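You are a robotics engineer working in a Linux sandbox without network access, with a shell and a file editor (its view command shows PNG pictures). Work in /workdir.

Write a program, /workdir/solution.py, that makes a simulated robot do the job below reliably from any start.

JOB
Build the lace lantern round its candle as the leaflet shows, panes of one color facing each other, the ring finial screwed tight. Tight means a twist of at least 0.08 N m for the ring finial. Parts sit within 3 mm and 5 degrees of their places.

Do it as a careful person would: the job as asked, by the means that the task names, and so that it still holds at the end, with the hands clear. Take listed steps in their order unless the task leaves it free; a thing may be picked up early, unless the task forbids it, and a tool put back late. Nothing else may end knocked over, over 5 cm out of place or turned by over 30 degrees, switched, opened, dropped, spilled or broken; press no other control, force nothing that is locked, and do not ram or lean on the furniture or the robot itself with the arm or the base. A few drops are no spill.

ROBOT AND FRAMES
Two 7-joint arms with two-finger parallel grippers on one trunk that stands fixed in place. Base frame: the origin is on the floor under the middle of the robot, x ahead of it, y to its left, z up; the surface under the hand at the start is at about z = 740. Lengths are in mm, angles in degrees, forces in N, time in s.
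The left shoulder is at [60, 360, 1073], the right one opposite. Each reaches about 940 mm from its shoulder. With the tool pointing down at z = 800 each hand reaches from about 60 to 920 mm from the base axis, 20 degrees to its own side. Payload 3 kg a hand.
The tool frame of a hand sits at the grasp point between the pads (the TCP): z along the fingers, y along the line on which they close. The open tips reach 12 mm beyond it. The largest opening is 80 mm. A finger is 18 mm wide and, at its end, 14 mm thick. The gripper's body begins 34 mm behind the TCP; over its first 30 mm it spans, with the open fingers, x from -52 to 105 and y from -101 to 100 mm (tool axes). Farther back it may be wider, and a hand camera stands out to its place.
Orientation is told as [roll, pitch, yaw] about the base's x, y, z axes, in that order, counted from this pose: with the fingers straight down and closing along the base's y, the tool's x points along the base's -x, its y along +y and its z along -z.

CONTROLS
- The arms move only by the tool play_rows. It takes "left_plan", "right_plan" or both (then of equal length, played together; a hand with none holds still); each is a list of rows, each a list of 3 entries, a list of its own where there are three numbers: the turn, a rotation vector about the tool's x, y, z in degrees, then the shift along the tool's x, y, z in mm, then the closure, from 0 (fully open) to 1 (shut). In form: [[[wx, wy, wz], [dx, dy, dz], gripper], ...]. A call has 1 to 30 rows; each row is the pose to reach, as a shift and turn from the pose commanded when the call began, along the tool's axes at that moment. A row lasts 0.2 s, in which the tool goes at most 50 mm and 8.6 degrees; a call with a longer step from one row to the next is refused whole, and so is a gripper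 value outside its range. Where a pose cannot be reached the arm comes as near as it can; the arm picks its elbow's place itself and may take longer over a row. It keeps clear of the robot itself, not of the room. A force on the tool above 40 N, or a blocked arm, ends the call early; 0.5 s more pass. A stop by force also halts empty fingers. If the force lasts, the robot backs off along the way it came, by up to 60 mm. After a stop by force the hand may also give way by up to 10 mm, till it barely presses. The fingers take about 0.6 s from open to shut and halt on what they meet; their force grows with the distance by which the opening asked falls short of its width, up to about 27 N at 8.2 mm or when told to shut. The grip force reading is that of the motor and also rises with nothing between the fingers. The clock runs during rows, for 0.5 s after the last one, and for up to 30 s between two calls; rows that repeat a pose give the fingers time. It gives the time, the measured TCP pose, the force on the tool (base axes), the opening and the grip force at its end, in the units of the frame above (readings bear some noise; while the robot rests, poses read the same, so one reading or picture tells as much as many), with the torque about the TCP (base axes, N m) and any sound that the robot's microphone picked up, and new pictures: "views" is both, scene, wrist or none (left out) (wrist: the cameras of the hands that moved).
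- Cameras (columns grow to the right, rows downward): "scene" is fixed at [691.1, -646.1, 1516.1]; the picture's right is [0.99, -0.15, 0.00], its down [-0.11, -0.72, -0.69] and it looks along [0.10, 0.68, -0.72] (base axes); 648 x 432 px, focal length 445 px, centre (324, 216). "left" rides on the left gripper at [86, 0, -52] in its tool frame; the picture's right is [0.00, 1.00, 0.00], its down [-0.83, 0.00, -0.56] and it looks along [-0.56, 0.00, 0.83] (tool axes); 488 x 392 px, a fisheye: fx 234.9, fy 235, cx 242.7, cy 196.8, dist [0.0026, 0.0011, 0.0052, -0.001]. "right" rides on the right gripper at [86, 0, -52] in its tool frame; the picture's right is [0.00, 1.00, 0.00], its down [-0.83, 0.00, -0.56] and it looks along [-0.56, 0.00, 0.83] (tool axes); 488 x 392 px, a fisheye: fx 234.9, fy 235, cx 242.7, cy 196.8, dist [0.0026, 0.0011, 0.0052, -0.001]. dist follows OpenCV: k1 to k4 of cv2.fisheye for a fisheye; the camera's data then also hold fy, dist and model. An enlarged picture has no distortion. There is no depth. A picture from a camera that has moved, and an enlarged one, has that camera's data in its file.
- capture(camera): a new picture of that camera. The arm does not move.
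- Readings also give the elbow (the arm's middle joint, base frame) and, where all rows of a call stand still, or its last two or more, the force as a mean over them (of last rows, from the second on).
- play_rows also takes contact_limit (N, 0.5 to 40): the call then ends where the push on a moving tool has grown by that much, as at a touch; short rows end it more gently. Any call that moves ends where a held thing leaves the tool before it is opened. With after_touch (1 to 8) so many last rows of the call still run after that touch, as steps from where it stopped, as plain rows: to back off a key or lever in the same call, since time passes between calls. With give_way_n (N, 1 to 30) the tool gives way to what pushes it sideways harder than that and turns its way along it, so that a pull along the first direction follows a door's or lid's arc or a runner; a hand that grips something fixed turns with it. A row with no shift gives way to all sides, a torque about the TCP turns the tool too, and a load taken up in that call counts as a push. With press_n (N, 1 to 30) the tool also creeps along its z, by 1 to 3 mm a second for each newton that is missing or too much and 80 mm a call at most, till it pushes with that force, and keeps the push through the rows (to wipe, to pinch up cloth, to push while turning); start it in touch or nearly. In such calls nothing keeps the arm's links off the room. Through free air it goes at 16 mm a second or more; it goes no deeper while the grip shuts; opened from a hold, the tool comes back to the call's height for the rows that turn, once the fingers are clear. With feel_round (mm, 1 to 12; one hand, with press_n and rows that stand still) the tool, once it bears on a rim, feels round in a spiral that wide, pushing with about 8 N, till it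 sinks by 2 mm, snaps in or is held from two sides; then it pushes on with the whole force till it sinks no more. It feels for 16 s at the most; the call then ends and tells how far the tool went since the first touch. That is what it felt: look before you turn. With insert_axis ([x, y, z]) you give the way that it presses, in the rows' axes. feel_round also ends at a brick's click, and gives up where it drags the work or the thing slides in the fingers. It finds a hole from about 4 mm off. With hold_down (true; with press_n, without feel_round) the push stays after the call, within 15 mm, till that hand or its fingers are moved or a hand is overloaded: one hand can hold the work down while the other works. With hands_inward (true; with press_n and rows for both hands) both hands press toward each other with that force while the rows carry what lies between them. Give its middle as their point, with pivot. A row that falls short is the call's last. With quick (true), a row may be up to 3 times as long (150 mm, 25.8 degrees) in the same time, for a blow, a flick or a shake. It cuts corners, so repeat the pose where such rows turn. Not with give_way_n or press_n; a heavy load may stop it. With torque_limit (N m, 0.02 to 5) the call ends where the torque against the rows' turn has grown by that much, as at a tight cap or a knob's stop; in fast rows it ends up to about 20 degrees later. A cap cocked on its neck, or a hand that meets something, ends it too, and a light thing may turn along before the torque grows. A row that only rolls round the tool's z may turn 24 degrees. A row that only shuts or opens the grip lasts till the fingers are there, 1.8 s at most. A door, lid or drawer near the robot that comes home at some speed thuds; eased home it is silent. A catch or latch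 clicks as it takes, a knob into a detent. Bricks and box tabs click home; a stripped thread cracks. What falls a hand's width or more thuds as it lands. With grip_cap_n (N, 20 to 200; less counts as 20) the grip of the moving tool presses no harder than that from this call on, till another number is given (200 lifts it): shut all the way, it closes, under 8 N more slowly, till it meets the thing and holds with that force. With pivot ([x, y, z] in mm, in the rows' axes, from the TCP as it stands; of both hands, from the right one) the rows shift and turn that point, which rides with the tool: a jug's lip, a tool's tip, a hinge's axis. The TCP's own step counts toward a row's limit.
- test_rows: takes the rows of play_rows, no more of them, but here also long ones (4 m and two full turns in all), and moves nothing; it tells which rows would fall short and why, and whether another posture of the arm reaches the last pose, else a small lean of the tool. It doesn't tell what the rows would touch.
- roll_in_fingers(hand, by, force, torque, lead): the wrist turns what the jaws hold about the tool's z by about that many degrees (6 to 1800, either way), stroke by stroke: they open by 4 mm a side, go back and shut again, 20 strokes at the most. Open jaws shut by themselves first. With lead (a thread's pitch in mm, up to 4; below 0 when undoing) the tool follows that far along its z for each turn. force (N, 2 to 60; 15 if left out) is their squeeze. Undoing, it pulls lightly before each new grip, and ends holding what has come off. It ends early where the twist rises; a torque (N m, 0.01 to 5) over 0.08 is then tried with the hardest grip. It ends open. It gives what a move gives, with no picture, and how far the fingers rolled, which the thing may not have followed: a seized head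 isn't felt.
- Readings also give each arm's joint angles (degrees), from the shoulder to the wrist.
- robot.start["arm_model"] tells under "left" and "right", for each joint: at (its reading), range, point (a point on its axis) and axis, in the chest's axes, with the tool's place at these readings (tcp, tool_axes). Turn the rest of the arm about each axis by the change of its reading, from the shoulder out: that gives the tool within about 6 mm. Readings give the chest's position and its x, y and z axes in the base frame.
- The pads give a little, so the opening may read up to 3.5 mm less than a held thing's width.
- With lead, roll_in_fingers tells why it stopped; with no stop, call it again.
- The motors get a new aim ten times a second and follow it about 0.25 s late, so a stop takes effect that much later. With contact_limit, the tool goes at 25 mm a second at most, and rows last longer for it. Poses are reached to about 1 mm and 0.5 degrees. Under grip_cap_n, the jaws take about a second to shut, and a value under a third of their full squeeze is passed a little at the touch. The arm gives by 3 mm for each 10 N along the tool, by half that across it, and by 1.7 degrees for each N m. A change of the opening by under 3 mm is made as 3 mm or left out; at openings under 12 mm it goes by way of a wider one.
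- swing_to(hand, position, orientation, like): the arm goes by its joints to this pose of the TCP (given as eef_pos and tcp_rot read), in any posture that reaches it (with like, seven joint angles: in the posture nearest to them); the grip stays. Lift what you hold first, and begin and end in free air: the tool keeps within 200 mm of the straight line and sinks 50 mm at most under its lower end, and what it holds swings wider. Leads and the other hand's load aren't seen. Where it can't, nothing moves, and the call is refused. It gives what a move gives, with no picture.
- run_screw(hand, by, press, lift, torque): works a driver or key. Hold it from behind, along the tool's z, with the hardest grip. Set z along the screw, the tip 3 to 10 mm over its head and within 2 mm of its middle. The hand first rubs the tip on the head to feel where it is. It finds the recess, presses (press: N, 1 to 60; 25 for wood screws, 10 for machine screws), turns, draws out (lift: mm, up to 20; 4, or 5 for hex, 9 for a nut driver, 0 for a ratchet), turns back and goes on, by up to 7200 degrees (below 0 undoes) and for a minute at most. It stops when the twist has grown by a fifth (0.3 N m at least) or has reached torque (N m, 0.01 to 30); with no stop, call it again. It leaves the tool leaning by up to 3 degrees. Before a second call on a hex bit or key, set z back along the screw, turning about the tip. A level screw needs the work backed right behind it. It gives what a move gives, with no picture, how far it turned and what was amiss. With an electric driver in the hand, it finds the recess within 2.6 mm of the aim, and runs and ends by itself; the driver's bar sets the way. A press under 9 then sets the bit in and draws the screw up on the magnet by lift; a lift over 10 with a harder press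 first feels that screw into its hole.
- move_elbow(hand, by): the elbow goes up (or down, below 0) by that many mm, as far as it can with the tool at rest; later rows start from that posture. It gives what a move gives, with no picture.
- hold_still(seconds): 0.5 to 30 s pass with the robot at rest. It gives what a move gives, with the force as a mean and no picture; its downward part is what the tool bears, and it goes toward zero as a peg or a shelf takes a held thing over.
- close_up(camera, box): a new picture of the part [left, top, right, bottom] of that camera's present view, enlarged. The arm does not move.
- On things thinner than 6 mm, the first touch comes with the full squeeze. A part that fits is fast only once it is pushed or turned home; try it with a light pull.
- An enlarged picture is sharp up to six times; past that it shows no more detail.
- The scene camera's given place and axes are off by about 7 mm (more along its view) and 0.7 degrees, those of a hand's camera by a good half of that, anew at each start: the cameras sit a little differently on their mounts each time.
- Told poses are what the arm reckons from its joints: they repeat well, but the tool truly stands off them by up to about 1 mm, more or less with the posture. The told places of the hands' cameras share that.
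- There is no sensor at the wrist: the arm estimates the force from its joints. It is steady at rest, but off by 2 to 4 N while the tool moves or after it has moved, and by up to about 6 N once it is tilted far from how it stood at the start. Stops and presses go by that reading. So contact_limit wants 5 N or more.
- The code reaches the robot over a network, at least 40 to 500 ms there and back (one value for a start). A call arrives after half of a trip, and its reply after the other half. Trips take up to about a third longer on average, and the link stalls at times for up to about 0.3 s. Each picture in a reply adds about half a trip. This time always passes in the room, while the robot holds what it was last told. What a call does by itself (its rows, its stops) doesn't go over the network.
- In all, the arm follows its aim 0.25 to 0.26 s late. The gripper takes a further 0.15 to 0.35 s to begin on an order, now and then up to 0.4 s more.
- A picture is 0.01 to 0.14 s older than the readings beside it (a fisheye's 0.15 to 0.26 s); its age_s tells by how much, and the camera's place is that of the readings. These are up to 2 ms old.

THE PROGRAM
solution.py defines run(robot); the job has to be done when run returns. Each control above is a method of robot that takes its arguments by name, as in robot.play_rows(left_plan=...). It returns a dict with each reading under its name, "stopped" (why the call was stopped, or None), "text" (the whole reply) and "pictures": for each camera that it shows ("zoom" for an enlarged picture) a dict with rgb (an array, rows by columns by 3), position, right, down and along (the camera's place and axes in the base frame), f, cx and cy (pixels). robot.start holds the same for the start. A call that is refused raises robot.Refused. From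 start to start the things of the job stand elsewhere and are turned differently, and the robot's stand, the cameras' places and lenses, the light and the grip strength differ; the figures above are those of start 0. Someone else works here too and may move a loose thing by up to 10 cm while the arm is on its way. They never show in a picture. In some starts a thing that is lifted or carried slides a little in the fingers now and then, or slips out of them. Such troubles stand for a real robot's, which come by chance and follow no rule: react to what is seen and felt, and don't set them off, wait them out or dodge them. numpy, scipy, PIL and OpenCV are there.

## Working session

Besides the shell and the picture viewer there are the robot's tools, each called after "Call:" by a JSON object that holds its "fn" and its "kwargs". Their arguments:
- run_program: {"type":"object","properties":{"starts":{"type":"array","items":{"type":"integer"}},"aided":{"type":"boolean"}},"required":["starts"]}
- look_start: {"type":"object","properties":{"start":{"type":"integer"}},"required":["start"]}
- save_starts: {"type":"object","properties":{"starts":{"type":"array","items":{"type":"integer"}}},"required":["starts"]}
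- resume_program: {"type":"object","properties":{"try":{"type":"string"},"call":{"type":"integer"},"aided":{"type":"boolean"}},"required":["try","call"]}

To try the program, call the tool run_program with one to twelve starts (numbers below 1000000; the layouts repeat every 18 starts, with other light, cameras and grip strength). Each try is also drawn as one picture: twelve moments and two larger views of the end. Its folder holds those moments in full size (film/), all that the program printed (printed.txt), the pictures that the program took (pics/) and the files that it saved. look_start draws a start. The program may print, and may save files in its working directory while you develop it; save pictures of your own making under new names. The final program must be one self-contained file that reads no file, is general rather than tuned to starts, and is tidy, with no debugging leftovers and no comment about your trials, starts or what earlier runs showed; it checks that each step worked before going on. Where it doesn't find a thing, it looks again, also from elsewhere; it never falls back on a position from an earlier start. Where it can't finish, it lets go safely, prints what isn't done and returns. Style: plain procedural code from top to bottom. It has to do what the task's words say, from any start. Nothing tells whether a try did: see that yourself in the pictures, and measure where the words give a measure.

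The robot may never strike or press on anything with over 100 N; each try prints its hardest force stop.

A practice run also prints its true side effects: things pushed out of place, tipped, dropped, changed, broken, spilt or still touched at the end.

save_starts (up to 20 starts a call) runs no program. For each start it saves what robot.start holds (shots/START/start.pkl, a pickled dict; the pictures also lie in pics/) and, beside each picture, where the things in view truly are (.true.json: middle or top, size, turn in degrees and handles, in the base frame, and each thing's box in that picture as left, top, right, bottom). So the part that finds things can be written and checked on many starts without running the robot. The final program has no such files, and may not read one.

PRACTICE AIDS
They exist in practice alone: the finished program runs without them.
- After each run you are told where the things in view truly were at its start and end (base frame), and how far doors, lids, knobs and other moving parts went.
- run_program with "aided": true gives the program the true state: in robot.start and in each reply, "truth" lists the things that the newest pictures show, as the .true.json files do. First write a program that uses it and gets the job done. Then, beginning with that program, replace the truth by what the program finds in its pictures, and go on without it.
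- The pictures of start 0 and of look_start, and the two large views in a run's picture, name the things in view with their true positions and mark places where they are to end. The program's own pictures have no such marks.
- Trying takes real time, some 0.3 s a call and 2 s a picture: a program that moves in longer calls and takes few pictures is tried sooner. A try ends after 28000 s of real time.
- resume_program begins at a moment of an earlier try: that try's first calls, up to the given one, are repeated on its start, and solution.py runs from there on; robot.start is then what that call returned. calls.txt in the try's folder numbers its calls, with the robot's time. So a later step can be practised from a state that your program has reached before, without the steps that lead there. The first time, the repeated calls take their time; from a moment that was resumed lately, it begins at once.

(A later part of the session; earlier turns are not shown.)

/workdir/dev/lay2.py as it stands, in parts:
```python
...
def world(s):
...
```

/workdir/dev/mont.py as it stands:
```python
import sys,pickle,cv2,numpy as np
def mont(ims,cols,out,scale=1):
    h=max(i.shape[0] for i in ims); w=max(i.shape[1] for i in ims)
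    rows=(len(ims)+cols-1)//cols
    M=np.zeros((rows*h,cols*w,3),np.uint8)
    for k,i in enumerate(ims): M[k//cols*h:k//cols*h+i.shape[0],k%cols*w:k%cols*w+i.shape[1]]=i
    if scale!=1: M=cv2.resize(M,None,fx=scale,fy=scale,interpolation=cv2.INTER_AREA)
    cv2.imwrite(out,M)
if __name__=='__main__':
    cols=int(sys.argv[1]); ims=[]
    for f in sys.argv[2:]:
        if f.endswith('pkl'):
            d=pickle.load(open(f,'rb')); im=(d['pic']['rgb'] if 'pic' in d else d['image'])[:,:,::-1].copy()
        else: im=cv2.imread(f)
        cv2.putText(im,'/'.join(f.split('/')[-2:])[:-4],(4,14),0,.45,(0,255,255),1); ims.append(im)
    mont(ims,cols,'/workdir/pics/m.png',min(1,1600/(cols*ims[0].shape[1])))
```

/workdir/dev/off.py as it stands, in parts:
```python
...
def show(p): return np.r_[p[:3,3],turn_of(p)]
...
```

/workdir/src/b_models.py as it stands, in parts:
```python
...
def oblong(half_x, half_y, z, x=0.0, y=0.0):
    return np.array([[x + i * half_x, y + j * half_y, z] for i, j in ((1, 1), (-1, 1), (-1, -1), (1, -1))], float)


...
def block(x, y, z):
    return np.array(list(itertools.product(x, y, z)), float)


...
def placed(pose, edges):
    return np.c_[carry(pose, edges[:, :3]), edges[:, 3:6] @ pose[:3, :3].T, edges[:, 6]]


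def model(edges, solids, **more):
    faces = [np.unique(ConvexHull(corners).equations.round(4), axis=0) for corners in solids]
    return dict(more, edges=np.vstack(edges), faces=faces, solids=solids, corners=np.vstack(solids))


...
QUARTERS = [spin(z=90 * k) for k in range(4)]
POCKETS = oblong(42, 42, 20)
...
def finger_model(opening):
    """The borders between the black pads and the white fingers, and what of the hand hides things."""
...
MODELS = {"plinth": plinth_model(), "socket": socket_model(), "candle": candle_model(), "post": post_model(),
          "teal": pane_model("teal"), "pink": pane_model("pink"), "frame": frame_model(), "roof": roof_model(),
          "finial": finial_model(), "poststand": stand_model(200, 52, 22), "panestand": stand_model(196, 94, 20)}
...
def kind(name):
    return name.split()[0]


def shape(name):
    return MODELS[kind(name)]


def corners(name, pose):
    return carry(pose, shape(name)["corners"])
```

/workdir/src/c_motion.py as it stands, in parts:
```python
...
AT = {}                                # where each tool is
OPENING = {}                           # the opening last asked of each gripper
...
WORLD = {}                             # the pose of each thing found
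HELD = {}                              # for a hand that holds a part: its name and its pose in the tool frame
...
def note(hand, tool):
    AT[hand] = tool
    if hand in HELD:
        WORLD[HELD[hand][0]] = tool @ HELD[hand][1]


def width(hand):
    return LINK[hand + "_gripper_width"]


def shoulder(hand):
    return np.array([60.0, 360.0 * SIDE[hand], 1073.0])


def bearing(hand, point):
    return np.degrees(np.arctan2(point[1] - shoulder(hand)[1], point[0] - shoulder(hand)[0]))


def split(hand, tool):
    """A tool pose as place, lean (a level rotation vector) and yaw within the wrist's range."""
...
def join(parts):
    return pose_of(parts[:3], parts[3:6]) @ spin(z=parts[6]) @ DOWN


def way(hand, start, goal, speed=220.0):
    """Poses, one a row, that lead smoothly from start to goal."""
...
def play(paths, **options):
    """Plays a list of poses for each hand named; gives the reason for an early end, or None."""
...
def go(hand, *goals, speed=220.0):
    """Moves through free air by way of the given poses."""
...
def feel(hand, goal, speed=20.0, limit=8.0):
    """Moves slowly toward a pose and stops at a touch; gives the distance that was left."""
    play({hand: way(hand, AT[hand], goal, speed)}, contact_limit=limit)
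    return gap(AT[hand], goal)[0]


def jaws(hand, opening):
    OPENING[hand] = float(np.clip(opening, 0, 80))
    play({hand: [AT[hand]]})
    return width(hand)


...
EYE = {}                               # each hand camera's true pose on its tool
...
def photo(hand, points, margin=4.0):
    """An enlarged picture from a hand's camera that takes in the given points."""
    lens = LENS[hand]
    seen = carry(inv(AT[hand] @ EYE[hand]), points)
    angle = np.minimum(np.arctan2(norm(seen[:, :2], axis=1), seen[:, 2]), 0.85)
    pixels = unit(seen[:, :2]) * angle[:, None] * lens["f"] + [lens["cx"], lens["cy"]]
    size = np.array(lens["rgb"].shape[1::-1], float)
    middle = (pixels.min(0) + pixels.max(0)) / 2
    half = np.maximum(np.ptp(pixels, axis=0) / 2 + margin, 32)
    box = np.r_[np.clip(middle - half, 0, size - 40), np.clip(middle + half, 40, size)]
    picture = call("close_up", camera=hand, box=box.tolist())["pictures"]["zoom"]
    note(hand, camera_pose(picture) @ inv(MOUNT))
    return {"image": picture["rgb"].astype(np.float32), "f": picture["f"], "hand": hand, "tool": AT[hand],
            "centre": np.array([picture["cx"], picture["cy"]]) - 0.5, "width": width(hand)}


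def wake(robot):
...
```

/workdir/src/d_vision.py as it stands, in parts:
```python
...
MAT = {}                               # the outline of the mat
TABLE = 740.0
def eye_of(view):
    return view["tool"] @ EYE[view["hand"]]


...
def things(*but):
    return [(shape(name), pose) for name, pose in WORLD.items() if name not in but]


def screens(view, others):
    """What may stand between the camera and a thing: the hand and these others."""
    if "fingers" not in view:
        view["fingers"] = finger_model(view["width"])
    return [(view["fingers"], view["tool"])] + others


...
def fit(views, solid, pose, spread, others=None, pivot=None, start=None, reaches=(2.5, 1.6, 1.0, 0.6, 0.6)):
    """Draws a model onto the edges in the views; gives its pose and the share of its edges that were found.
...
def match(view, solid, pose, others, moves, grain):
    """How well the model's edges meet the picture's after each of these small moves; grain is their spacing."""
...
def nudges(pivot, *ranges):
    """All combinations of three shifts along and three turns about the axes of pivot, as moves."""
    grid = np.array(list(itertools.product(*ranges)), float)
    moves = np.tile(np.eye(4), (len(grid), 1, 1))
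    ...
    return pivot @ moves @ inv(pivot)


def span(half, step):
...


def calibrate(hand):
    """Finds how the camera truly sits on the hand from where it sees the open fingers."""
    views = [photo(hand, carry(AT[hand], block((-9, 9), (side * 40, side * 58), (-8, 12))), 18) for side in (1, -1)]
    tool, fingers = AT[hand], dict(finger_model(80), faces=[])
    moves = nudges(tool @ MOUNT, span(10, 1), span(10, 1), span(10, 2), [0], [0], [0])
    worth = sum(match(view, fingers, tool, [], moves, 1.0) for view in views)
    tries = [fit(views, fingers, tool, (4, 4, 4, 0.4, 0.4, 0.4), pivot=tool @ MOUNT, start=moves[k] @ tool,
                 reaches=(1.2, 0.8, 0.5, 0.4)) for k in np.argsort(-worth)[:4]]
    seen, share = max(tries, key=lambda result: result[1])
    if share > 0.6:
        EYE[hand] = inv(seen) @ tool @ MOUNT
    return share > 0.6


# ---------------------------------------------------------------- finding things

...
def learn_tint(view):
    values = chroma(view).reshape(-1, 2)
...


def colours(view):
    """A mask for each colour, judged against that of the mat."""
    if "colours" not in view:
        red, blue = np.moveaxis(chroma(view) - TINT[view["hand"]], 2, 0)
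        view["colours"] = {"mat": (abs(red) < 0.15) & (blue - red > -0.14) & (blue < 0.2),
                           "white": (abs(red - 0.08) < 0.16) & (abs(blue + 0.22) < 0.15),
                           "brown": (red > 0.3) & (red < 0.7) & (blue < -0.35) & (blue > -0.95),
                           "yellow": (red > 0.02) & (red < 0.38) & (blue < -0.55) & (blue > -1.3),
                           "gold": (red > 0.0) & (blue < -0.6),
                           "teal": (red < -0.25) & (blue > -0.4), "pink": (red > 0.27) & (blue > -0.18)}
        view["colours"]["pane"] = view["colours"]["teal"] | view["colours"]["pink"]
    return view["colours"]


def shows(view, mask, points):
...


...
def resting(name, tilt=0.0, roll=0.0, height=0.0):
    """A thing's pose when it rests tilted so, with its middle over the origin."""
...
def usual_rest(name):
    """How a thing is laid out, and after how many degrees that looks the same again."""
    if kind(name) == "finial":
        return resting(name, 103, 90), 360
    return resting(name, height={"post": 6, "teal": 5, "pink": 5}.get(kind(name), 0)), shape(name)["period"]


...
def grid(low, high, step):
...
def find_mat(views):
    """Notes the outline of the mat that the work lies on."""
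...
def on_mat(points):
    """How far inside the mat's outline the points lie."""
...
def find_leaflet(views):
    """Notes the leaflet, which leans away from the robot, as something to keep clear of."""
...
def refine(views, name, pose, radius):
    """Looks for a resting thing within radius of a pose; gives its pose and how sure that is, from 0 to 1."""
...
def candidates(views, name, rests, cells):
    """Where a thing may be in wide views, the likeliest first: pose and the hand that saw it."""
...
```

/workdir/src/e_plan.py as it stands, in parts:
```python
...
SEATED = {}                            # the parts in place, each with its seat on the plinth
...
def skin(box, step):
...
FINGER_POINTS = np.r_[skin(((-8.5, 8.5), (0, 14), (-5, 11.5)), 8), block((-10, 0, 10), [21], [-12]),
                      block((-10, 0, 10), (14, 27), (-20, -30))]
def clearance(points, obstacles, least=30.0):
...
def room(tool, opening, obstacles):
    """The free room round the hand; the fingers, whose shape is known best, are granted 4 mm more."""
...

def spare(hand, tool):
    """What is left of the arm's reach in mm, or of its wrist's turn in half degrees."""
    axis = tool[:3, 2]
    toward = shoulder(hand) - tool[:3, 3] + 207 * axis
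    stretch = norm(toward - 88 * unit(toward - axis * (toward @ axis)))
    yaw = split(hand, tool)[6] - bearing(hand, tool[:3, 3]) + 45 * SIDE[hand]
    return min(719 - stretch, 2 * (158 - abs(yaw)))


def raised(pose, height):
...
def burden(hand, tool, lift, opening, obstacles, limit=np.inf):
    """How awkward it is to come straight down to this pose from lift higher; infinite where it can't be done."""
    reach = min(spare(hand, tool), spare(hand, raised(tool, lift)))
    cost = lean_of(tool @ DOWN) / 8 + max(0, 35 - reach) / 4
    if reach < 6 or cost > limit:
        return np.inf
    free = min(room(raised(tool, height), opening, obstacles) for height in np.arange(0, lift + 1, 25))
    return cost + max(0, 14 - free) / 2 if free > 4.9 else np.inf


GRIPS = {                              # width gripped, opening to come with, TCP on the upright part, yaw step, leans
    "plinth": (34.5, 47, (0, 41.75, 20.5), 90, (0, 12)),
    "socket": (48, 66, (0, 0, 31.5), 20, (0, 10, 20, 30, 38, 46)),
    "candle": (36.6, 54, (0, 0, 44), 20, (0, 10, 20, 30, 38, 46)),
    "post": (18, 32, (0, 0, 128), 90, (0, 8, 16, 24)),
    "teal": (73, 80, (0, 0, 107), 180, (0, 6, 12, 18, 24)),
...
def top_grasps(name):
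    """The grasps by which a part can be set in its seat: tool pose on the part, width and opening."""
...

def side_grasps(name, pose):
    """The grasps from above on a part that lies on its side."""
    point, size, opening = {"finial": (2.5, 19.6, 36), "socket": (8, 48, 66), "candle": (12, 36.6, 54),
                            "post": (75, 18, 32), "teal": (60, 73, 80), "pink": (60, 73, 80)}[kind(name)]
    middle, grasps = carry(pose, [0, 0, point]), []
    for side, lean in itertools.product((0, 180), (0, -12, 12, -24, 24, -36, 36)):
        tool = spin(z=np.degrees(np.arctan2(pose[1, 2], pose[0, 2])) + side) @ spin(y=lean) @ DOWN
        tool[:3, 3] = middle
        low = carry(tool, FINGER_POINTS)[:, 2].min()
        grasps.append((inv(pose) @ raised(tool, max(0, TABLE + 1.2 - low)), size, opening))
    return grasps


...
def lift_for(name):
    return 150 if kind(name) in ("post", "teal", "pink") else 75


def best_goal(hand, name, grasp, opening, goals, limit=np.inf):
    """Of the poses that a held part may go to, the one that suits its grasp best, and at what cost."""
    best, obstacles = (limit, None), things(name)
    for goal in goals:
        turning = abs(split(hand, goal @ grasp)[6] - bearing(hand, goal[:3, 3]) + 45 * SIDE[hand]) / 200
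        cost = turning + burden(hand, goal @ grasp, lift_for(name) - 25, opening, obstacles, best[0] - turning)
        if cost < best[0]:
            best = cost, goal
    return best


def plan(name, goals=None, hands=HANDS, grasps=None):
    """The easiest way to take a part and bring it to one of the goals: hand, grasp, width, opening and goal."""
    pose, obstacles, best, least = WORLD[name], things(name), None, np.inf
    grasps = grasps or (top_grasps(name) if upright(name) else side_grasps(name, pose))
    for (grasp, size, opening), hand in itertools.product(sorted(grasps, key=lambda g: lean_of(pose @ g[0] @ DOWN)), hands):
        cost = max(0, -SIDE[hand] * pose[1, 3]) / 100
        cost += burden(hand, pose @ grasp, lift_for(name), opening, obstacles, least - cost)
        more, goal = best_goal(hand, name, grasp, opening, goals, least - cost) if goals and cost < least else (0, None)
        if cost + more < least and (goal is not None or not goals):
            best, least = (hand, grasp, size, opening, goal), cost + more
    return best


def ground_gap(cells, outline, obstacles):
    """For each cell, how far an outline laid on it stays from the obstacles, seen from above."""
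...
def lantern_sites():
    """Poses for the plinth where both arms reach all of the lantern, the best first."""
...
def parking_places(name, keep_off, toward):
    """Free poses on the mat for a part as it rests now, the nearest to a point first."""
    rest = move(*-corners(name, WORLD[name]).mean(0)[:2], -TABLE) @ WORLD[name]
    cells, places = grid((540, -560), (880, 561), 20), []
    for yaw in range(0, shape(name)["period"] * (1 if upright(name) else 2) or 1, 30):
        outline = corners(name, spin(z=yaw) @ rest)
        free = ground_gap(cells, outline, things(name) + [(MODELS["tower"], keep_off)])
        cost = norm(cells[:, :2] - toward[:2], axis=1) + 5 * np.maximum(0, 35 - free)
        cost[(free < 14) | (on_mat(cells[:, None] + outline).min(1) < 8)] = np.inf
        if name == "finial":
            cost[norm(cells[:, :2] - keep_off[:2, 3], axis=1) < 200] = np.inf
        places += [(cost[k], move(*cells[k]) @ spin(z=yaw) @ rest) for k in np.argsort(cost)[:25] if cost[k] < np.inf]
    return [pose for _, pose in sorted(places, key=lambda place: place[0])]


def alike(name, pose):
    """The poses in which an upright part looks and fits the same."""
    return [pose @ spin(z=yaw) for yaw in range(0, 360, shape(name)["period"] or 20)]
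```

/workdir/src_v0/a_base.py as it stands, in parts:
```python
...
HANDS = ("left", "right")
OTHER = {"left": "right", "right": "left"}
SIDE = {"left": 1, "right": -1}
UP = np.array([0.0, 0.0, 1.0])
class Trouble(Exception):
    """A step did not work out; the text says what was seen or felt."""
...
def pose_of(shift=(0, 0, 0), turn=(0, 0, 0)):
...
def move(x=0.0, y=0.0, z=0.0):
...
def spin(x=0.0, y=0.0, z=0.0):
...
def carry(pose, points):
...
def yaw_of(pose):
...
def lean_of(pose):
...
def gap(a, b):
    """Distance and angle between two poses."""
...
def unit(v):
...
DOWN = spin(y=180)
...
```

View /workdir/pics/m.png

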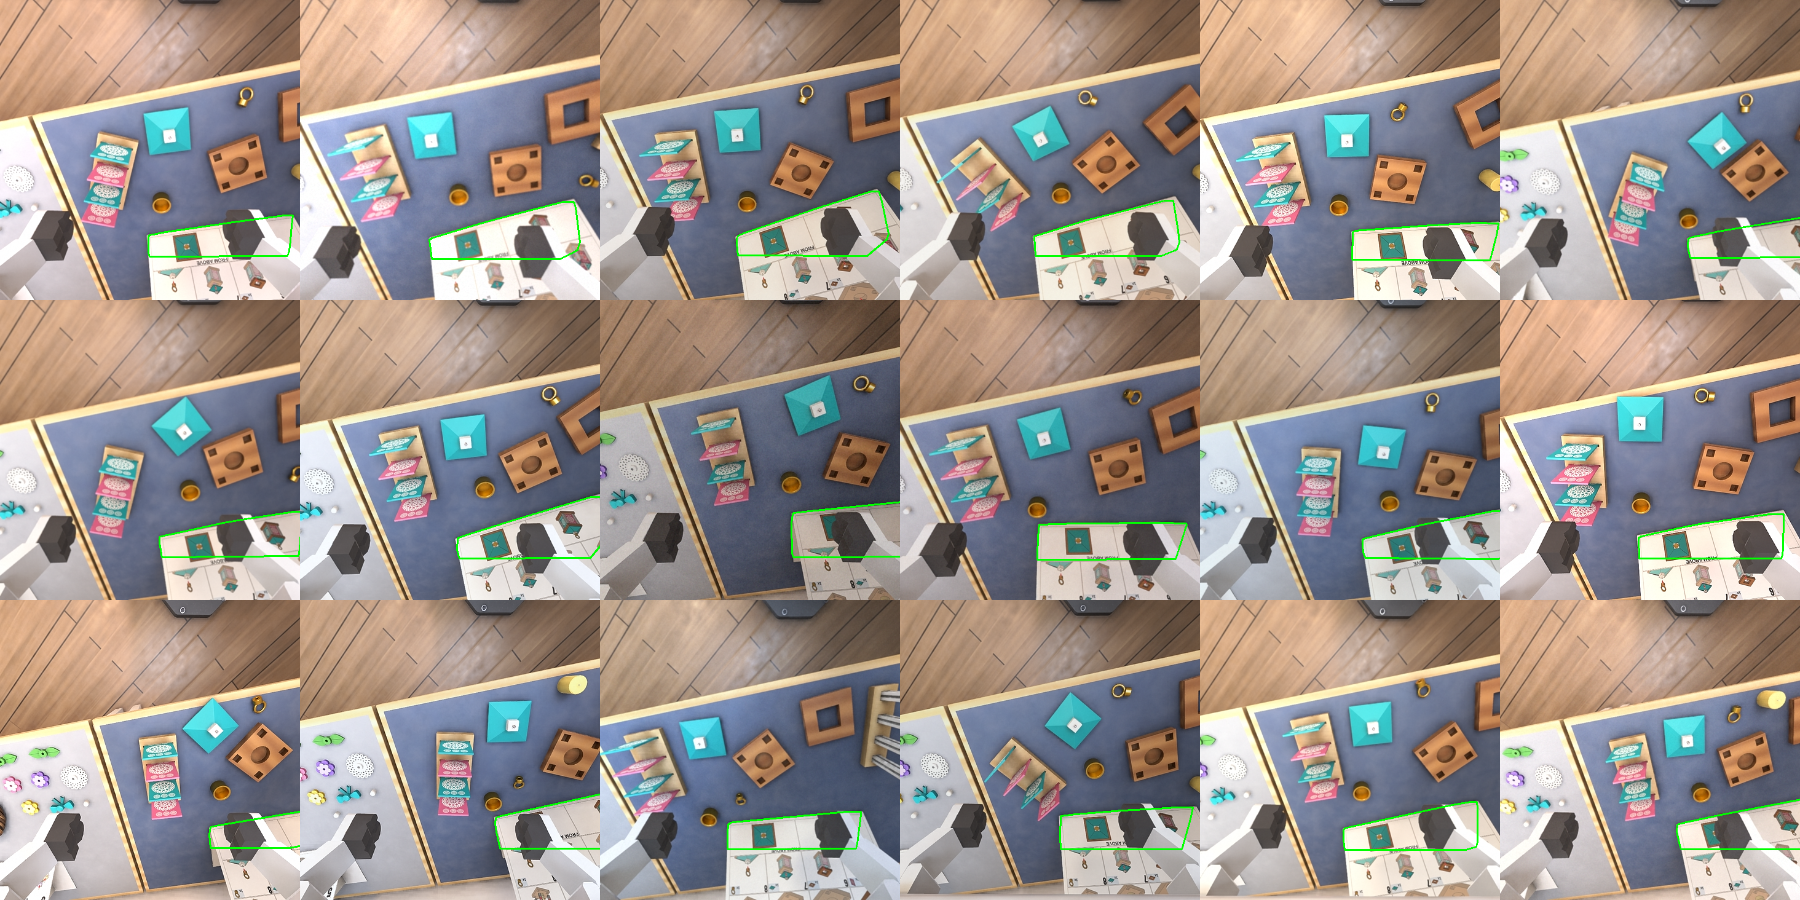

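```bash
cd /workdir; python3 - <<'EOF'
def sub(f,a,b,n=1):
    s=open(f).read(); assert a in s,(f,a); open(f,'w').write(s.replace(a,b) if n==0 else s.replace(a,b,n))
f='src/e_plan.py'
sub(f,'''def spare(hand, tool):
    """What is left of the arm's reach in mm, or of its wrist's turn in half degrees."""
    axis = tool[:3, 2]
    toward = shoulder(hand) - tool[:3, 3] + 207 * axis
    stretch = norm(toward - 88 * unit(toward - axis * (toward @ axis)))
    yaw = split(hand, tool)[6] - bearing(hand, tool[:3, 3]) + 45 * SIDE[hand]
    return min(719 - stretch, 2 * (158 - abs(yaw)))
''','''def reach_left(hand, tool):
    axis = tool[:3, 2]
    toward = shoulder(hand) - tool[:3, 3] + 207 * axis
    return 719 - norm(toward - 88 * unit(toward - axis * (toward @ axis)))


def twist(hand, tool):
    """How far the wrist is turned from the middle of its range."""
    return split(hand, tool)[6] - bearing(hand, tool[:3, 3]) + 45 * SIDE[hand]


def spare(hand, tool):
    """What is left of the arm's reach in mm, or of its wrist's turn in half degrees."""
    return min(reach_left(hand, tool), 2 * (158 - abs(twist(hand, tool))))
''')
sub(f,'''turning = abs(split(hand, goal @ grasp)[6] - bearing(hand, goal[:3, 3]) + 45 * SIDE[hand]) / 200''','''turning = abs(twist(hand, goal @ grasp)) / 200''')
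sub(f,'''    return 150 if kind(name) in ("post", "teal", "pink") else 75
''','''    """How far above its grasp, or above where it is let go, the hand must be able to go straight up."""
    return {"post": 90, "teal": 115, "pink": 115}.get(kind(name), 50)
''')
sub(f,'lift_for(name) - 25, opening','lift_for(name), opening')
sub(f,'for height in np.arange(0, lift + 1, 25))','for height in np.linspace(0, lift, 4))')
sub(f,'''def side_grasps(name, pose):
    """The grasps from above on a part that lies on its side."""''','''def side_grasps(name, pose, sides=(0, 180)):
    """The grasps from above on a part that lies on its side; with side 0 the camera is at its foot."""''')
sub(f,'itertools.product((0, 180), (0, -12','itertools.product(sides, (0, -12')
sub(f,'''        if name == "finial":
            cost[norm(cells[:, :2] - keep_off[:2, 3], axis=1) < 200] = np.inf
''','')
EOF
cat > src/f_look.py <<'EOF'


# ---------------------------------------------------------------- getting about and looking

LOOKOUTS = [{"left": (640, 190), "right": (640, -230)}, {"left": (600, 330), "right": (600, -60)},
            {"left": (690, 40), "right": (690, -400)}]
SURE = 0.3                             # the score from which a thing counts as seen


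def in_reach(hand, tool):
    """A pose drawn toward the shoulder till the arm reaches it."""
    while reach_left(hand, tool) < 8:
        tool = move(*5 * unit((shoulder(hand) - tool[:3, 3]) * [1, 1, 0])) @ tool
    return tool


def travel(hand, goal):
    """Goes up, over and down, just so high that the hand and its load pass over everything."""
    name, held = HELD.get(hand, (None, None))
    obstacles = things(name)
    load = carry(held, skin(np.percentile(shape(name)["corners"], (0, 100), axis=0).T, 15)) if name else FINGER_POINTS
    if gap(AT[hand], goal)[0] < 15 and gap(AT[hand], goal)[1] < 10:
        return go(hand, goal, speed=100)
    for height in np.arange(min(max(AT[hand][2, 3], goal[2, 3]), 1100), 1101, 12):
        ends = [in_reach(hand, raised(tool, max(0, height - tool[2, 3]))) for tool in (AT[hand], goal)]
        if all(room(tool, OPENING[hand] if not name else width(hand), obstacles) > 20
               and clearance(carry(tool, load), obstacles) > 14 and carry(tool, load)[:, 2].min() > TABLE + 25
               for tool in ends + way(hand, *ends, 100)):
            break
    return go(hand, *ends, goal)


def stand_by(hand):
    goal = join([500, 400 * SIDE[hand], 1090, 0, 0, 0, 0])
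    if gap(AT[hand], goal)[0] > 10:
        travel(hand, goal)


def wide_views(places):
    """A wide picture of the mat from each hand, taken above these places."""
    goals = {hand: join([*places[hand], 1120, 0, 12, 0, 0]) for hand in HANDS}
    for hand in HANDS:
        go(hand, in_reach(hand, raised(AT[hand], max(0, 1080 - AT[hand][2, 3]))))
    if play({hand: way(hand, AT[hand], goals[hand]) for hand in HANDS}):
        raise Trouble("the hands did not get to their lookouts")
    return [photo(hand, block((x - 100, x + 340), (y - 330, y + 330), [TABLE])) for hand, (x, y) in places.items()]


def sight(hand, name, pose, radius=9.0):
    """Looks closely where a thing should be; notes its pose and gives the picture if it is there."""
    view = photo(hand, corners(name, pose)[:, None] + 1.5 * radius * np.array([[1, 1, 0], [-1, -1, 0]]))
    pose, sure = refine([view], name, pose, radius)
    if sure < SURE:
        return None
    WORLD[name] = pose
    return view


def find(names, rests=usual_rest):
    """Searches the whole mat for things, from one lookout after another."""
    for places in LOOKOUTS:
        views = wide_views(places)
        if not MAT:
            for view in views:
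                learn_tint(view)
            find_mat(views)
        cells = grid((400, -800), (1100, 800), 3)
        for name in names:
            WORLD.pop(name, None)
            for pose, hand in candidates(views, name, rests(name), cells[on_mat(cells) > 5])[:3]:
                if sight(hand, name, pose):
                    break
        names = [name for name in names if name not in WORLD]
        if not names:
            return views
    raise Trouble("not found: " + ", ".join(names))


def level(hand):
    """Trims the tilt of a hand's camera against the level plinth, and then its place against the fingers."""
    travel(hand, join([*WORLD["plinth"][:2, 3] - [50, -40 * SIDE[hand]], 960, 0, 10, 0, 0]))
    view = sight(hand, "plinth", WORLD["plinth"])
    if view:
        seen, share = fit([view], shape("plinth"), WORLD["plinth"], (3, 3, 3, 1, 1, 1), things("plinth"))
        if share > 0.6 and lean_of(seen) < 1.5:
            calibrate(hand, np.degrees(np.cross(seen[:3, 2], UP)))


def unpack_racks(views):
    """Notes the posts and panes in their racks one by one, the panes by their colours."""
    posts, panes = WORLD.pop("postrack"), WORLD.pop("panerack")
    WORLD.update(poststand=posts, panestand=panes)
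    for k, seat in enumerate(MODELS["postrack"]["seats"]):
        WORLD["post %d" % k] = posts @ seat
    seats = [panes @ seat for seat in MODELS["panerack"]["seats"]]
    face = block([0], np.linspace(-34, 34, 18), (107, 103, 99))
    tealness = [sum(shows(view, colours(view)["teal"], carry(seat, face)).mean()
                    - shows(view, colours(view)["pink"], carry(seat, face)).mean() for view in views) for seat in seats]
    for k, name in zip(np.argsort(tealness), ("pink 0", "pink 1", "teal 0", "teal 1")):
        WORLD[name] = seats[k]


def survey():
    for hand in HANDS:
        if not calibrate(hand):
            print("the %s camera could not be checked against its fingers" % hand)
    views = find(["plinth", "frame", "roof", "postrack", "panerack", "candle", "socket", "finial"])
    find_leaflet(views)
    unpack_racks(views)
    for hand in HANDS:
        stand_by(OTHER[hand])
        level(hand)
EOF
python3 - <<'EOF'
def sub(f,a,b,n=1):
    s=open(f).read(); assert a in s,(f,a); open(f,'w').write(s.replace(a,b) if n==0 else s.replace(a,b,n))
f='/workdir/src/d_vision.py'
s=open(f).read(); i=s.index('def calibrate(hand)'); j=s.index('# ---------------------------------------------------------------- finding things')
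s=s[:i]+'''def calibrate(hand, tilt=None):
    """Finds how the camera truly sits on the hand from where it sees the open fingers.

    With tilt, a level rotation vector, the camera is turned by just that and only its place is sought.
    """
    views = [photo(hand, carry(AT[hand], block((-9, 9), (side * 40, side * 58), (-8, 12))), 18) for side in (1, -1)]
    tool, fingers, eye = AT[hand], dict(finger_model(80), faces=[]), eye_of(views[0])
    pivot, prior, spread = move(*eye[:3, 3]), tool, (4, 4, 4, 0.4, 0.4, 0.4)
    if tilt is not None:
        prior, spread = pivot @ pose_of(turn=-tilt) @ inv(pivot) @ tool, (4, 4, 4, 0.01, 0.01, 0.4)
    moves = nudges(eye, span(10, 1), span(10, 1), span(10, 2), [0], [0], [0])
    worth = sum(match(view, fingers, prior, [], moves, 1.0) for view in views)
    tries = [fit(views, fingers, prior, spread, pivot=pivot, start=moves[k] @ prior, reaches=(1.2, 0.8, 0.5, 0.4))
             for k in np.argsort(-worth)[:4]]
    seen, share = max(tries, key=lambda result: result[1])
    if share > 0.6:
        EYE[hand] = inv(seen) @ eye
    return share > 0.6


'''+s[j:]
open(f,'w').write(s)
sub(f,'''        return resting(name, 103, 90), 360
    return resting(name, height={"post": 6, "teal": 5, "pink": 5}.get(kind(name), 0)), shape(name)["period"]''','''        return [(resting(name, 103, 90), 360)]
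    return [(resting(name), shape(name)["period"])]''')
sub(f,'"gold": (red > 0.0) & (blue < -0.6)','"gold": (red > -0.03) & (blue < -0.5)')
sub('/workdir/src/c_motion.py','seen = carry(inv(AT[hand] @ EYE[hand]), points)','seen = carry(inv(AT[hand] @ EYE[hand]), points).reshape(-1, 3)')
EOF
cat > src/g_steps.py <<'EOF'


# ---------------------------------------------------------------- taking and setting down

def holds(hand, size):
    return size - 3.5 < width(hand) < size + 1.5


def see_held(hand, views, size):
    """Measures how the held part sits in the fingers."""
    name, held = HELD[hand]
    if not holds(hand, size):
        raise Trouble("the %s is no longer in the fingers" % name)
    tool, solid, others = AT[hand], shape(name), things(name)
    moves = nudges(tool, span(6, 1.5), [0], span(12, 1.5), [0], span(12, 1.5), [0])
    start = moves[sum(match(v, solid, tool @ held, screens(v, others), moves, 1.5) for v in views).argmax()]
    tries = [fit(views, solid, first @ tool @ held, (3, 1, 3, 1, 4, 1.5), others, tool) for first in (np.eye(4), start)]
    pose, share = tries[tries[1][1] > tries[0][1] + 0.05]
    if share < 0.3:
        raise Trouble("the %s can't be made out in the fingers" % name)
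    HELD[hand] = name, inv(tool) @ pose
    note(hand, tool)


def take(name, choose):
    """Picks a part up in the way that choose() plans; gives the hand, the width gripped and the planned goal."""
    for _ in range(4):
        choice, planned = choose(), WORLD[name]
        if not choice:
            raise Trouble("no hand gets at the " + name)
        hand, grasp, size, opening, goal = choice
        stand_by(OTHER[hand])
        OPENING[hand] = opening
        for height, radius in ((lift_for("socket"), 12), (27, 4)):
            travel(hand, raised(WORLD[name] @ grasp, height))
            if not sight(hand, name, WORLD[name], radius):
                hunt(name)
                break
            if gap(planned, WORLD[name])[0] > 12:
                break
        else:
            go(hand, raised(WORLD[name] @ grasp, 25), speed=60)
            if feel(hand, WORLD[name] @ grasp, 25) < 3:
                jaws(hand, 0)
                if holds(hand, size):
                    HELD[hand] = name, inv(AT[hand]) @ WORLD[name]
                    go(hand, raised(AT[hand], 22), speed=50)
                    return hand, size, goal
            let_go(hand, opening)
    raise Trouble("the %s could not be gripped" % name)


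def let_go(hand, opening, rise=45):
    jaws(hand, opening)
    HELD.pop(hand, None)
    go(hand, in_reach(hand, raised(AT[hand], rise)), speed=100)


def hunt(name):
    find([name])


def shift(name, places):
    """Moves a part to the first of these places on the mat that a hand can bring it to."""
    def choose():
        goals = ([goal for place in places[k:k + 10] for goal in alike(name, place)] for k in range(0, len(places), 10))
        return next(filter(None, (plan(name, some) for some in goals)), None)

    hand, size, goal = take(name, choose)
    travel(hand, raised(goal, 15) @ inv(HELD[hand][1]))
    see_held(hand, [photo(hand, corners(name, WORLD[name]))], size)
    go(hand, raised(goal, 4) @ inv(HELD[hand][1]), speed=60)
    feel(hand, raised(goal, 0.3) @ inv(HELD[hand][1]), 12)
    let_go(hand, min(80, size + 14))
    WORLD[name] = goal
    if not sight(hand, name, goal):
        hunt(name)


def park(name, site, toward=None):
    """Moves a part to where it is out of the lantern's way and can be taken later."""
    places = parking_places(name, site, WORLD[name][:3, 3] if toward is None else toward)
    shift(name, [place for place in places[:150] if handy(name, place, site)])


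# ---------------------------------------------------------------- putting parts in their seats

FITS = {                               # seats on the plinth, what forms them, and above a seat: mouth and letting go
    "socket": ([move(z=6)], "plinth", 14, 0.7),
    "candle": ([move(z=10)], "socket", 26, 0.7),
    "post": ([move(x, y, 6) for x, y, _ in POCKETS], "plinth", 14, 0.5),
    "teal": ([quarter @ move(42, 0, 20) for quarter in QUARTERS], "post", 122, 31),
    "pink": ([quarter @ move(42, 0, 20) for quarter in QUARTERS], "post", 122, 31),
    "frame": ([move(z=130)], "post", 12, 0.5),
    "roof": ([move(z=139)], "frame", 9, 0.5),
    "finial": ([move(z=190.7)], "roof", 9.5, 6)}


def free_seats(name):
    """The seats still open to a part; a pane goes opposite one of its own colour and beside the others."""
    seats = FITS[kind(name)][0]
    for other, taken in SEATED.items():
        if kind(name) == kind(other) == "post":
            seats = [seat for seat in seats if gap(seat, taken)[0] > 10]
        elif {kind(name), kind(other)} <= {"teal", "pink"}:
            apart = 84 if kind(name) == kind(other) else 59
            seats = [seat for seat in seats if abs(gap(seat, taken)[0] - apart) < 10]
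    return seats


def join_lantern(name, seat):
    """From now on the part is looked for and kept clear of as a piece of the lantern."""
    SEATED[name] = seat
    del WORLD[name]
    top = [other for other in SEATED if other in ("plinth", "frame", "roof")][-1]
    MODELS["lantern"] = model([placed(seat, shape(other)["edges"]) for other, seat in SEATED.items()],
                              [carry(seat, solid) for other, seat in SEATED.items() for solid in shape(other)["solids"]],
                              period=360, colour=shape(top)["colour"], spots=carry(SEATED[top], shape(top)["spots"]))


def see_lantern(views, radius):
    pose = move(*WORLD["lantern"][:2, 3], TABLE) @ spin(z=yaw_of(WORLD["lantern"]))
    solid, others = shape("lantern"), things("lantern")
    moves = nudges(pose, span(radius, 1.5), span(radius, 1.5), [0], [0], [0], span(radius / 2, 1.5))
    start = moves[sum(match(v, solid, pose, screens(v, others), moves, 1.5) for v in views).argmax()] @ pose
    pose, share = fit(views, solid, start, (3, 3, 0.7, 0.02, 0.02, 2), others)
    if share < 0.35:
        raise Trouble("the lantern is not where it stood")
    WORLD["lantern"] = pose


def mates_of(name, seat):
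    return [other for other in SEATED if kind(other) == FITS[kind(name)][1] and norm((SEATED[other] - seat)[:2, 3]) < 65]


def see_seat(views, name, seat):
    """Where a seat truly is, going by the tops of the parts that form it."""
    base, meant, seen = WORLD["lantern"], [], []
    for mate in mates_of(name, seat):
        others = things("lantern") + [(shape(other), base @ pose) for other, pose in SEATED.items() if other != mate]
        spread = (0.4, 0.4, 0.2, 0.5, 0.5, 1) if kind(mate) == "post" else (1, 1, 0.5, 0.1, 0.1, 1)
        pose = fit(views, shape(mate), base @ SEATED[mate], spread, others, reaches=(1.6, 1.0, 0.6, 0.6))[0]
        top = oblong(5, 5, shape(mate)["corners"][:, 2].max())
        meant.append(carry(base @ SEATED[mate], top))
        seen.append(carry(pose, top))
    meant, seen = np.vstack(meant), np.vstack(seen)
    turn = np.angle(np.vdot((meant - meant.mean(0)) @ [1, 1j, 0], (seen - seen.mean(0)) @ [1, 1j, 0]), deg=True)
    return move(*seen.mean(0)) @ spin(z=turn) @ move(*-meant.mean(0)) @ base @ seat


def line_up(hand, name, seat, size):
    """Brings the held part right over the mouth of its seat, by pictures that show both; gives the seat's pose."""
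    mouth = FITS[kind(name)][2]
    travel(hand, raised(WORLD["lantern"] @ seat, mouth + 22) @ inv(HELD[hand][1]))
    for k in range(5):
        mates = np.vstack([corners(mate, WORLD["lantern"] @ SEATED[mate]) for mate in mates_of(name, seat)])
        whole = np.r_[corners(name, WORLD[name]), mates if k else corners("lantern", WORLD["lantern"])]
        views = [photo(hand, whole)]
        if k and kind(name) == "post":
            views.append(photo(hand, carry(WORLD["lantern"] @ seat, block((-22, 22), (-22, 22), (14, 45)))))
        see_held(hand, views, size)
        see_lantern(views, 3 if k else 9)
        place = see_seat(views, name, seat)
        distance, angle = gap(WORLD[name], raised(place, mouth + 5))
        go(hand, raised(place, mouth + 5) @ inv(HELD[hand][1]), speed=60)
        if distance < 1.2 and angle < 1:
            break
    return place


def insert(hand, name, seat, size):
    """Lowers the held part into its seat, lining it up anew where it lands on the rim."""
    _, _, mouth, release = FITS[kind(name)]
    for aside in (0, 0, 0.7, -0.7, 1.4, -1.4):
        tool = line_up(hand, name, seat, size) @ inv(HELD[hand][1]) @ move(x=aside)
        go(hand, raised(tool, mouth + 4), speed=60)
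        if feel(hand, raised(tool, max(release, mouth - 7)), 9) < 2 and feel(hand, raised(tool, release), 20) < 3:
            return
        go(hand, raised(tool, mouth + 10), speed=60)
    raise Trouble("the %s does not go into its seat" % name)


def check_seated(hand, name, seat):
    """Looks whether a part that was let go sits as it should."""
    view = photo(hand, np.r_[corners("lantern", WORLD["lantern"]), corners(name, WORLD["lantern"] @ seat)])
    WORLD[name] = WORLD["lantern"] @ seat
    see_lantern([view], 3)
    place = WORLD["lantern"] @ seat
    WORLD[name], share = fit([view], shape(name), place, (1.5, 1.5, 1.5, 1, 1, 2), things(name), place)
    distance, angle = gap(WORLD[name], place)
    if share < 0.35 or distance > 2.5 or angle > 3.5:
        raise Trouble("the %s does not sit in its place" % name)


def fit_part(name):
    release = FITS[kind(name)][3]

    def choose():
        return plan(name, [goal for seat in free_seats(name) for goal in alike(name, raised(WORLD["lantern"] @ seat, release))])

    if not choose():
        park(name, WORLD["lantern"], WORLD["lantern"][:3, 3])
    hand, size, goal = take(name, choose)
    seat = raised(inv(WORLD["lantern"]) @ goal, -release)
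    insert(hand, name, seat, size)
    let_go(hand, min(80, size + 12))
    check_seated(hand, name, seat)
    join_lantern(name, seat)


# ---------------------------------------------------------------- the job

def set_out_plinth():
    """Puts the plinth where both hands reach it, after clearing that spot."""
    site = lantern_sites()[0]
    for name in ("finial", "candle", "socket", "roof", "frame"):
        if not handy(name, WORLD[name], site, "plinth"):
            park(name, site)
    shift("plinth", [site])
    WORLD["lantern"] = WORLD["plinth"]
    join_lantern("plinth", np.eye(4))


def build():
    survey()
    set_out_plinth()
    fit_part("socket")
    fit_part("candle")
    for name in ("finial", "roof", "frame"):
        if not handy(name, WORLD[name], WORLD["lantern"]):
            park(name, WORLD["lantern"])
    for name in ("post 0", "post 1", "post 2", "post 3", "teal 0", "pink 0", "teal 1", "pink 1", "frame", "roof"):
        fit_part(name)


def run(robot):
    wake(robot)
    try:
        build()
    except Trouble as trouble:
        print("Not done:", trouble)
EOF
python3 - <<'EOF'
def sub(f,a,b,n=1):
    s=open(f).read(); assert a in s,(f,a); open(f,'w').write(s.replace(a,b) if n==0 else s.replace(a,b,n))
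f='/workdir/src/e_plan.py'
sub(f,'''def alike(name, pose):
    """The poses in which an upright part looks and fits the same."""
    return [pose @ spin(z=yaw) for yaw in range(0, 360, shape(name)["period"] or 20)]
''','''def handy(name, pose, site, standing="tower"):
    """Whether a part at this pose is clear of the site, and can be taken with the plinth or lantern standing there."""
    obstacles = things(name, "plinth", "lantern") + [(MODELS[standing], site)]
    grasps = top_grasps(name) if lean_of(pose) < 20 else side_grasps(name, pose, [0])
    return (ground_gap(np.zeros((1, 3)), corners(name, pose), obstacles[-1:])[0] > 8
            and any(burden(hand, pose @ grasp, lift_for(name), opening, obstacles, 9) < 9
                    for grasp, _, opening in grasps for hand in HANDS))


def alike(name, pose):
    """The poses in which a part looks and fits the same."""
    return [pose @ spin(z=yaw) for yaw in range(0, 360, shape(name)["period"] or 20) if not yaw or lean_of(pose) < 20]
''')
EOF
cat > dev/t4.py <<'EOF'
exec(open('/workdir/dev/off.py').read()); exec(open('/workdir/dev/lay2.py').read())
o=[]
def take(name,choose):
    p=choose()
    if not p: raise Trouble('NONE '+name)
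    h,g,size,op,goal=p; t=WORLD[name]@g
    o.append(f"{name[:2]}:{h[0]}{lean_of(t@DOWN):.0f}/{min(spare(h,t),spare(h,goal@g) if goal is not None else 999):.0f}")
    HELD[h]=name,inv(g); AT[h]=t; return h,size,goal
def nop(*a,**k): return True
travel=see_held=photo=go=feel=sight=insert=check_seated=survey=nop
def let_go(h,*a): HELD.pop(h)
_park=park
def park(name,*a): o.append('PARK'); _park(name,*a); o.append(str(WORLD[name][:2,3].round()))
for s in map(int,sys.argv[1:]):
    world(s); t=time.time(); SEATED.clear(); o.clear()
    try: build(); o.append(str(bool(plan('finial',grasps=side_grasps('finial',WORLD['finial'],[0])))))
    except Trouble as e: o.append(str(e))
    site=WORLD.get('lantern',np.eye(4))
    print(s,site[:2,3],round(yaw_of(site)),' '.join(o),round(time.time()-t,1))
EOF
cd dev; (python3 t4.py 0 1 2 3 4 5 6 7 8 > /tmp/a.txt 2>&1 &  python3 t4.py 9 10 11 12 13 14 15 16 17 > /tmp/b.txt 2>&1; wait); cat /tmp/a.txt /tmp/b.txt
```

```text
0 [656. -52.] -84 PARK fi:r0/33 [ 802. -170.] pl:r0/59 so:r30/33 ca:l0/39 PARK ro:r0/34 [ 700. -200.] po:l0/84 po:l0/142 po:l0/76 po:l8/41 te:r3/119 pi:r3/96 te:r3/64 pi:r9/33 fr:l0/113 ro:r0/132 True 11.6
1 [0. 0.] 0 PARK NONE finial 5.4
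2 [ 648. -100.] -78 PARK fi:r0/49 [ 802. -250.] pl:r0/61 so:r20/32 ca:l0/19 po:l0/63 po:l0/120 po:l0/53 po:l16/36 te:r3/153 pi:r3/120 te:r3/68 pi:r9/37 fr:l0/86 ro:r0/53 True 13.8
3 [ 648. -116.] 12 PARK fi:r0/49 [ 803. -249.] pl:r0/67 so:r10/26 ca:l0/28 PARK fr:l0/41 [780.  40.] po:l0/54 po:l0/109 po:l0/42 po:l16/25 te:r3/130 pi:r3/92 te:r3/52 pi:r15/42 fr:l0/37 ro:r0/163 True 13.6
4 [ 648. -100.] -78 PARK fi:r0/57 [ 776. -242.] pl:r0/62 so:r30/34 ca:l0/27 po:l0/63 po:l0/120 po:l0/53 po:l16/36 te:r3/153 pi:r3/122 te:r3/72 pi:r9/41 fr:l0/86 ro:r0/160 True 12.6
5 [0. 0.] 0 PARK fi:r12/112 [ 639. -184.] PARK NONE socket 16.2
6 [648. -28.] 18 pl:r0/36 so:r10/25 ca:l0/74 po:l0/107 po:l0/43 po:l0/161 po:l0/93 te:r3/121 pi:r3/86 te:r3/36 pi:r21/39 fr:l0/75 ro:r0/128 True 9.8
7 [656. -76.] -78 PARK fi:r0/63 [555. 184.] pl:r0/75 so:r10/41 ca:l0/20 PARK ro:r0/33 [ 800. -160.] po:l0/69 po:l0/128 po:l0/63 po:l16/45 te:r3/135 pi:r3/105 te:r3/88 pi:r3/37 fr:l0/40 ro:r0/36 True 21.2
8 [704.  12.] -48 pl:r0/41 so:r10/49 ca:l0/51 PARK fi:l12/149 [566.  40.] po:l0/98 po:l0/94 po:l0/48 po:l8/47 te:r3/103 pi:r3/70 te:r3/33 pi:r3/53 fr:l0/60 ro:r0/60 True 17.9
9 [ 648. -100.] -78 PARK fi:r0/42 [ 803. -209.] pl:r0/78 so:r10/7 ca:l20/36 po:l0/63 po:l0/94 po:l0/53 po:l16/36 te:r3/153 pi:r3/122 te:r3/86 pi:r3/36 fr:l0/86 ro:r0/160 True 10.5
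10 [688. -20.] -72 PARK fi:r0/112 [ 638. -270.] pl:r0/25 so:r20/28 ca:l10/38 PARK ro:r10/90 [ 720. -180.] po:l0/75 po:l0/122 po:l0/66 po:l8/35 te:r3/61 pi:r3/51 te:r3/41 pi:r21/45 fr:l0/45 ro:r0/89 True 15.9
11 [ 648. -100.] -72 PARK fi:r0/62 [ 784. -222.] PARK ca:l38/8 [860. 280.] pl:r0/59 so:r30/37 ca:l10/30 po:l0/69 po:l0/68 po:l0/47 po:l8/25 te:r3/158 pi:r3/117 te:r3/65 pi:r9/33 fr:l0/83 ro:r0/160 True 21.3
12 [656.  76.] 96 PARK fi:l0/47 [790. 182.] pl:l0/97 so:r38/33 ca:l0/39 po:l0/158 po:l0/89 po:l0/173 po:l0/122 te:r3/88 pi:r3/104 te:r3/46 pi:r15/40 fr:l0/133 ro:r0/65 True 10.7
13 [0. 0.] 0 PARK NONE socket 12.3
14 [664. -36.] 90 PARK so:r38/7 [ 840. -340.] PARK fr:l0/34 [840. 180.] pl:r0/53 so:r10/33 ca:l0/81 po:l0/94 po:l0/143 po:l0/70 po:l8/42 te:r3/100 pi:r3/83 te:r3/80 pi:r9/50 fr:l0/34 ro:r0/59 True 15.7
15 [672.  -4.] 180 PARK fi:r0/130 [556.   3.] pl:l0/50 so:r0/39 ca:l10/38 po:l0/107 po:l0/152 po:l0/78 po:l0/37 te:r3/76 pi:r3/62 te:r3/60 pi:r9/36 fr:l0/115 ro:r0/96 True 20.6
16 [680. -12.] -90 pl:l0/62 so:r10/31 ca:l0/80 po:l0/96 po:l0/141 po:l0/67 po:l8/41 te:r3/74 pi:r3/58 te:r3/115 pi:r3/70 fr:l0/119 ro:r0/93 True 5.4
17 [696.   4.] -96 PARK fi:l24/46 [804. 160.] pl:l0/59 so:r30/37 ca:l0/74 PARK ro:r0/22 [ 780. -120.] po:l0/98 po:l0/133 po:l0/54 po:l8/48 te:r3/97 pi:r3/107 te:r3/48 pi:r15/49 fr:l0/107 ro:r0/44 True 17.8
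```

```bash
cd /workdir/dev; cat > t6.py <<'EOF'
exec(open('/workdir/dev/off.py').read()); exec(open('/workdir/dev/lay2.py').read())
for s,name in ((5,'socket'),(13,'socket'),(14,'socket'),(11,'candle'),(12,'socket')):
    world(s); P=WORLD[name]; R=[]; z=GRIPS[name][2][2]
    for h in HANDS:
      for yaw in range(0,360,5):
        for lean in range(-60,61,4):
            t=move(*P[:3,3])@spin(z=yaw)@move(z=z)@spin(y=lean)@DOWN
            sp=min(spare(h,t),spare(h,raised(t,50)))
            if sp>5:
                rs={n:min(room(raised(t,k),66,[(shape(n),p)]) for k in (0,25,50)) for n,p in WORLD.items() if n!=name}
                w=sorted(rs,key=rs.get)[:2]
                R.append((round(rs[w[0]],1),h[0],yaw,lean,round(sp),w,round(rs[w[1]])))
    R.sort(reverse=True); print(s,name,P[:2,3]); [print('  ',r) for r in R[:3]]
    R=[r for r in R if r[0]>5]; R.sort(key=lambda r:abs(r[3])); [print('  *',r) for r in R[:2]]
world(1); print(show(WORLD['finial']),lantern_sites()[0][:2,3])
for g,_,op in side_grasps('finial',WORLD['finial']):
    t=WORLD['finial']@g; rs={n:room(t,op,[(shape(n),p)]) for n,p in WORLD.items() if n!='finial'}; w=min(rs,key=rs.get)
    print(round(lean_of(t@DOWN)),[round(spare(h,t)) for h in HANDS],round(twist('left',t)),w,round(rs[w]))
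EOF
python3 t6.py
```

```text
5 socket [ 922. -137.]
13 socket [ 886. -106.]
   (np.float64(6.7), 'r', 150, 48, 6, ['teal 1', 'panestand'], 9)
   (np.float64(5.6), 'r', 150, 52, 8, ['panestand', 'finial'], 7)
   (np.float64(4.6), 'r', 155, 52, 14, ['teal 1', 'panestand'], 6)
  * (np.float64(6.7), 'r', 150, 48, 6, ['teal 1', 'panestand'], 9)
  * (np.float64(5.6), 'r', 150, 52, 8, ['panestand', 'finial'], 7)
14 socket [ 937. -360.]
   (np.float64(14.3), 'r', 180, 32, 5, ['pink 1', 'panestand'], 18)
   (np.float64(10.4), 'r', 150, 44, 8, ['pink 1', 'panestand'], 12)
   (np.float64(9.3), 'r', 180, 36, 10, ['pink 1', 'panestand'], 18)
  * (np.float64(14.3), 'r', 180, 32, 5, ['pink 1', 'panestand'], 18)
  * (np.float64(6.5), 'r', 0, -32, 5, ['plinth', 'frame'], 6)
11 candle [931. 212.]
   (30.0, 'l', 170, 44, 13, ['plinth', 'frame'], 30)
   (30.0, 'l', 170, 40, 11, ['plinth', 'frame'], 30)
   (30.0, 'l', 170, 36, 7, ['plinth', 'frame'], 30)
  * (30.0, 'l', 170, 36, 7, ['plinth', 'frame'], 30)
  * (30.0, 'l', 165, 36, 7, ['plinth', 'frame'], 30)
12 socket [847. -30.]
   (np.float64(24.3), 'r', 185, 24, 11, ['plinth', 'pink 1'], 24)
   (np.float64(23.6), 'r', 180, 24, 10, ['pink 1', 'plinth'], 24)
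   (np.float64(23.5), 'r', 175, 24, 7, ['pink 1', 'plinth'], 24)
  * (np.float64(16.5), 'r', 195, 20, 5, ['teal 1', 'pink 1'], 20)
  * (np.float64(14.9), 'r', 200, 20, 6, ['teal 1', 'pink 1'], 17)
[817.75 134.05 752.2  103.24 -14.51 -11.34] [ 648. -100.]
0 [7, -104] -44 leaflet -11
12 [6, -136] -44 leaflet -11
12 [5, -75] -44 leaflet -12
24 [2, -171] -44 leaflet -7
24 [0, -53] -44 leaflet -12
36 [-6, -208] -44 plinth -17
36 [-9, -37] -44 leaflet -12
0 [7, -104] 136 leaflet -11
12 [5, -75] 136 leaflet -12
12 [6, -136] 136 leaflet -11
24 [0, -53] 136 leaflet -12
24 [2, -171] 136 leaflet -7
36 [-9, -37] 136 plinth -17
36 [-6, -208] 136 candle -10
```

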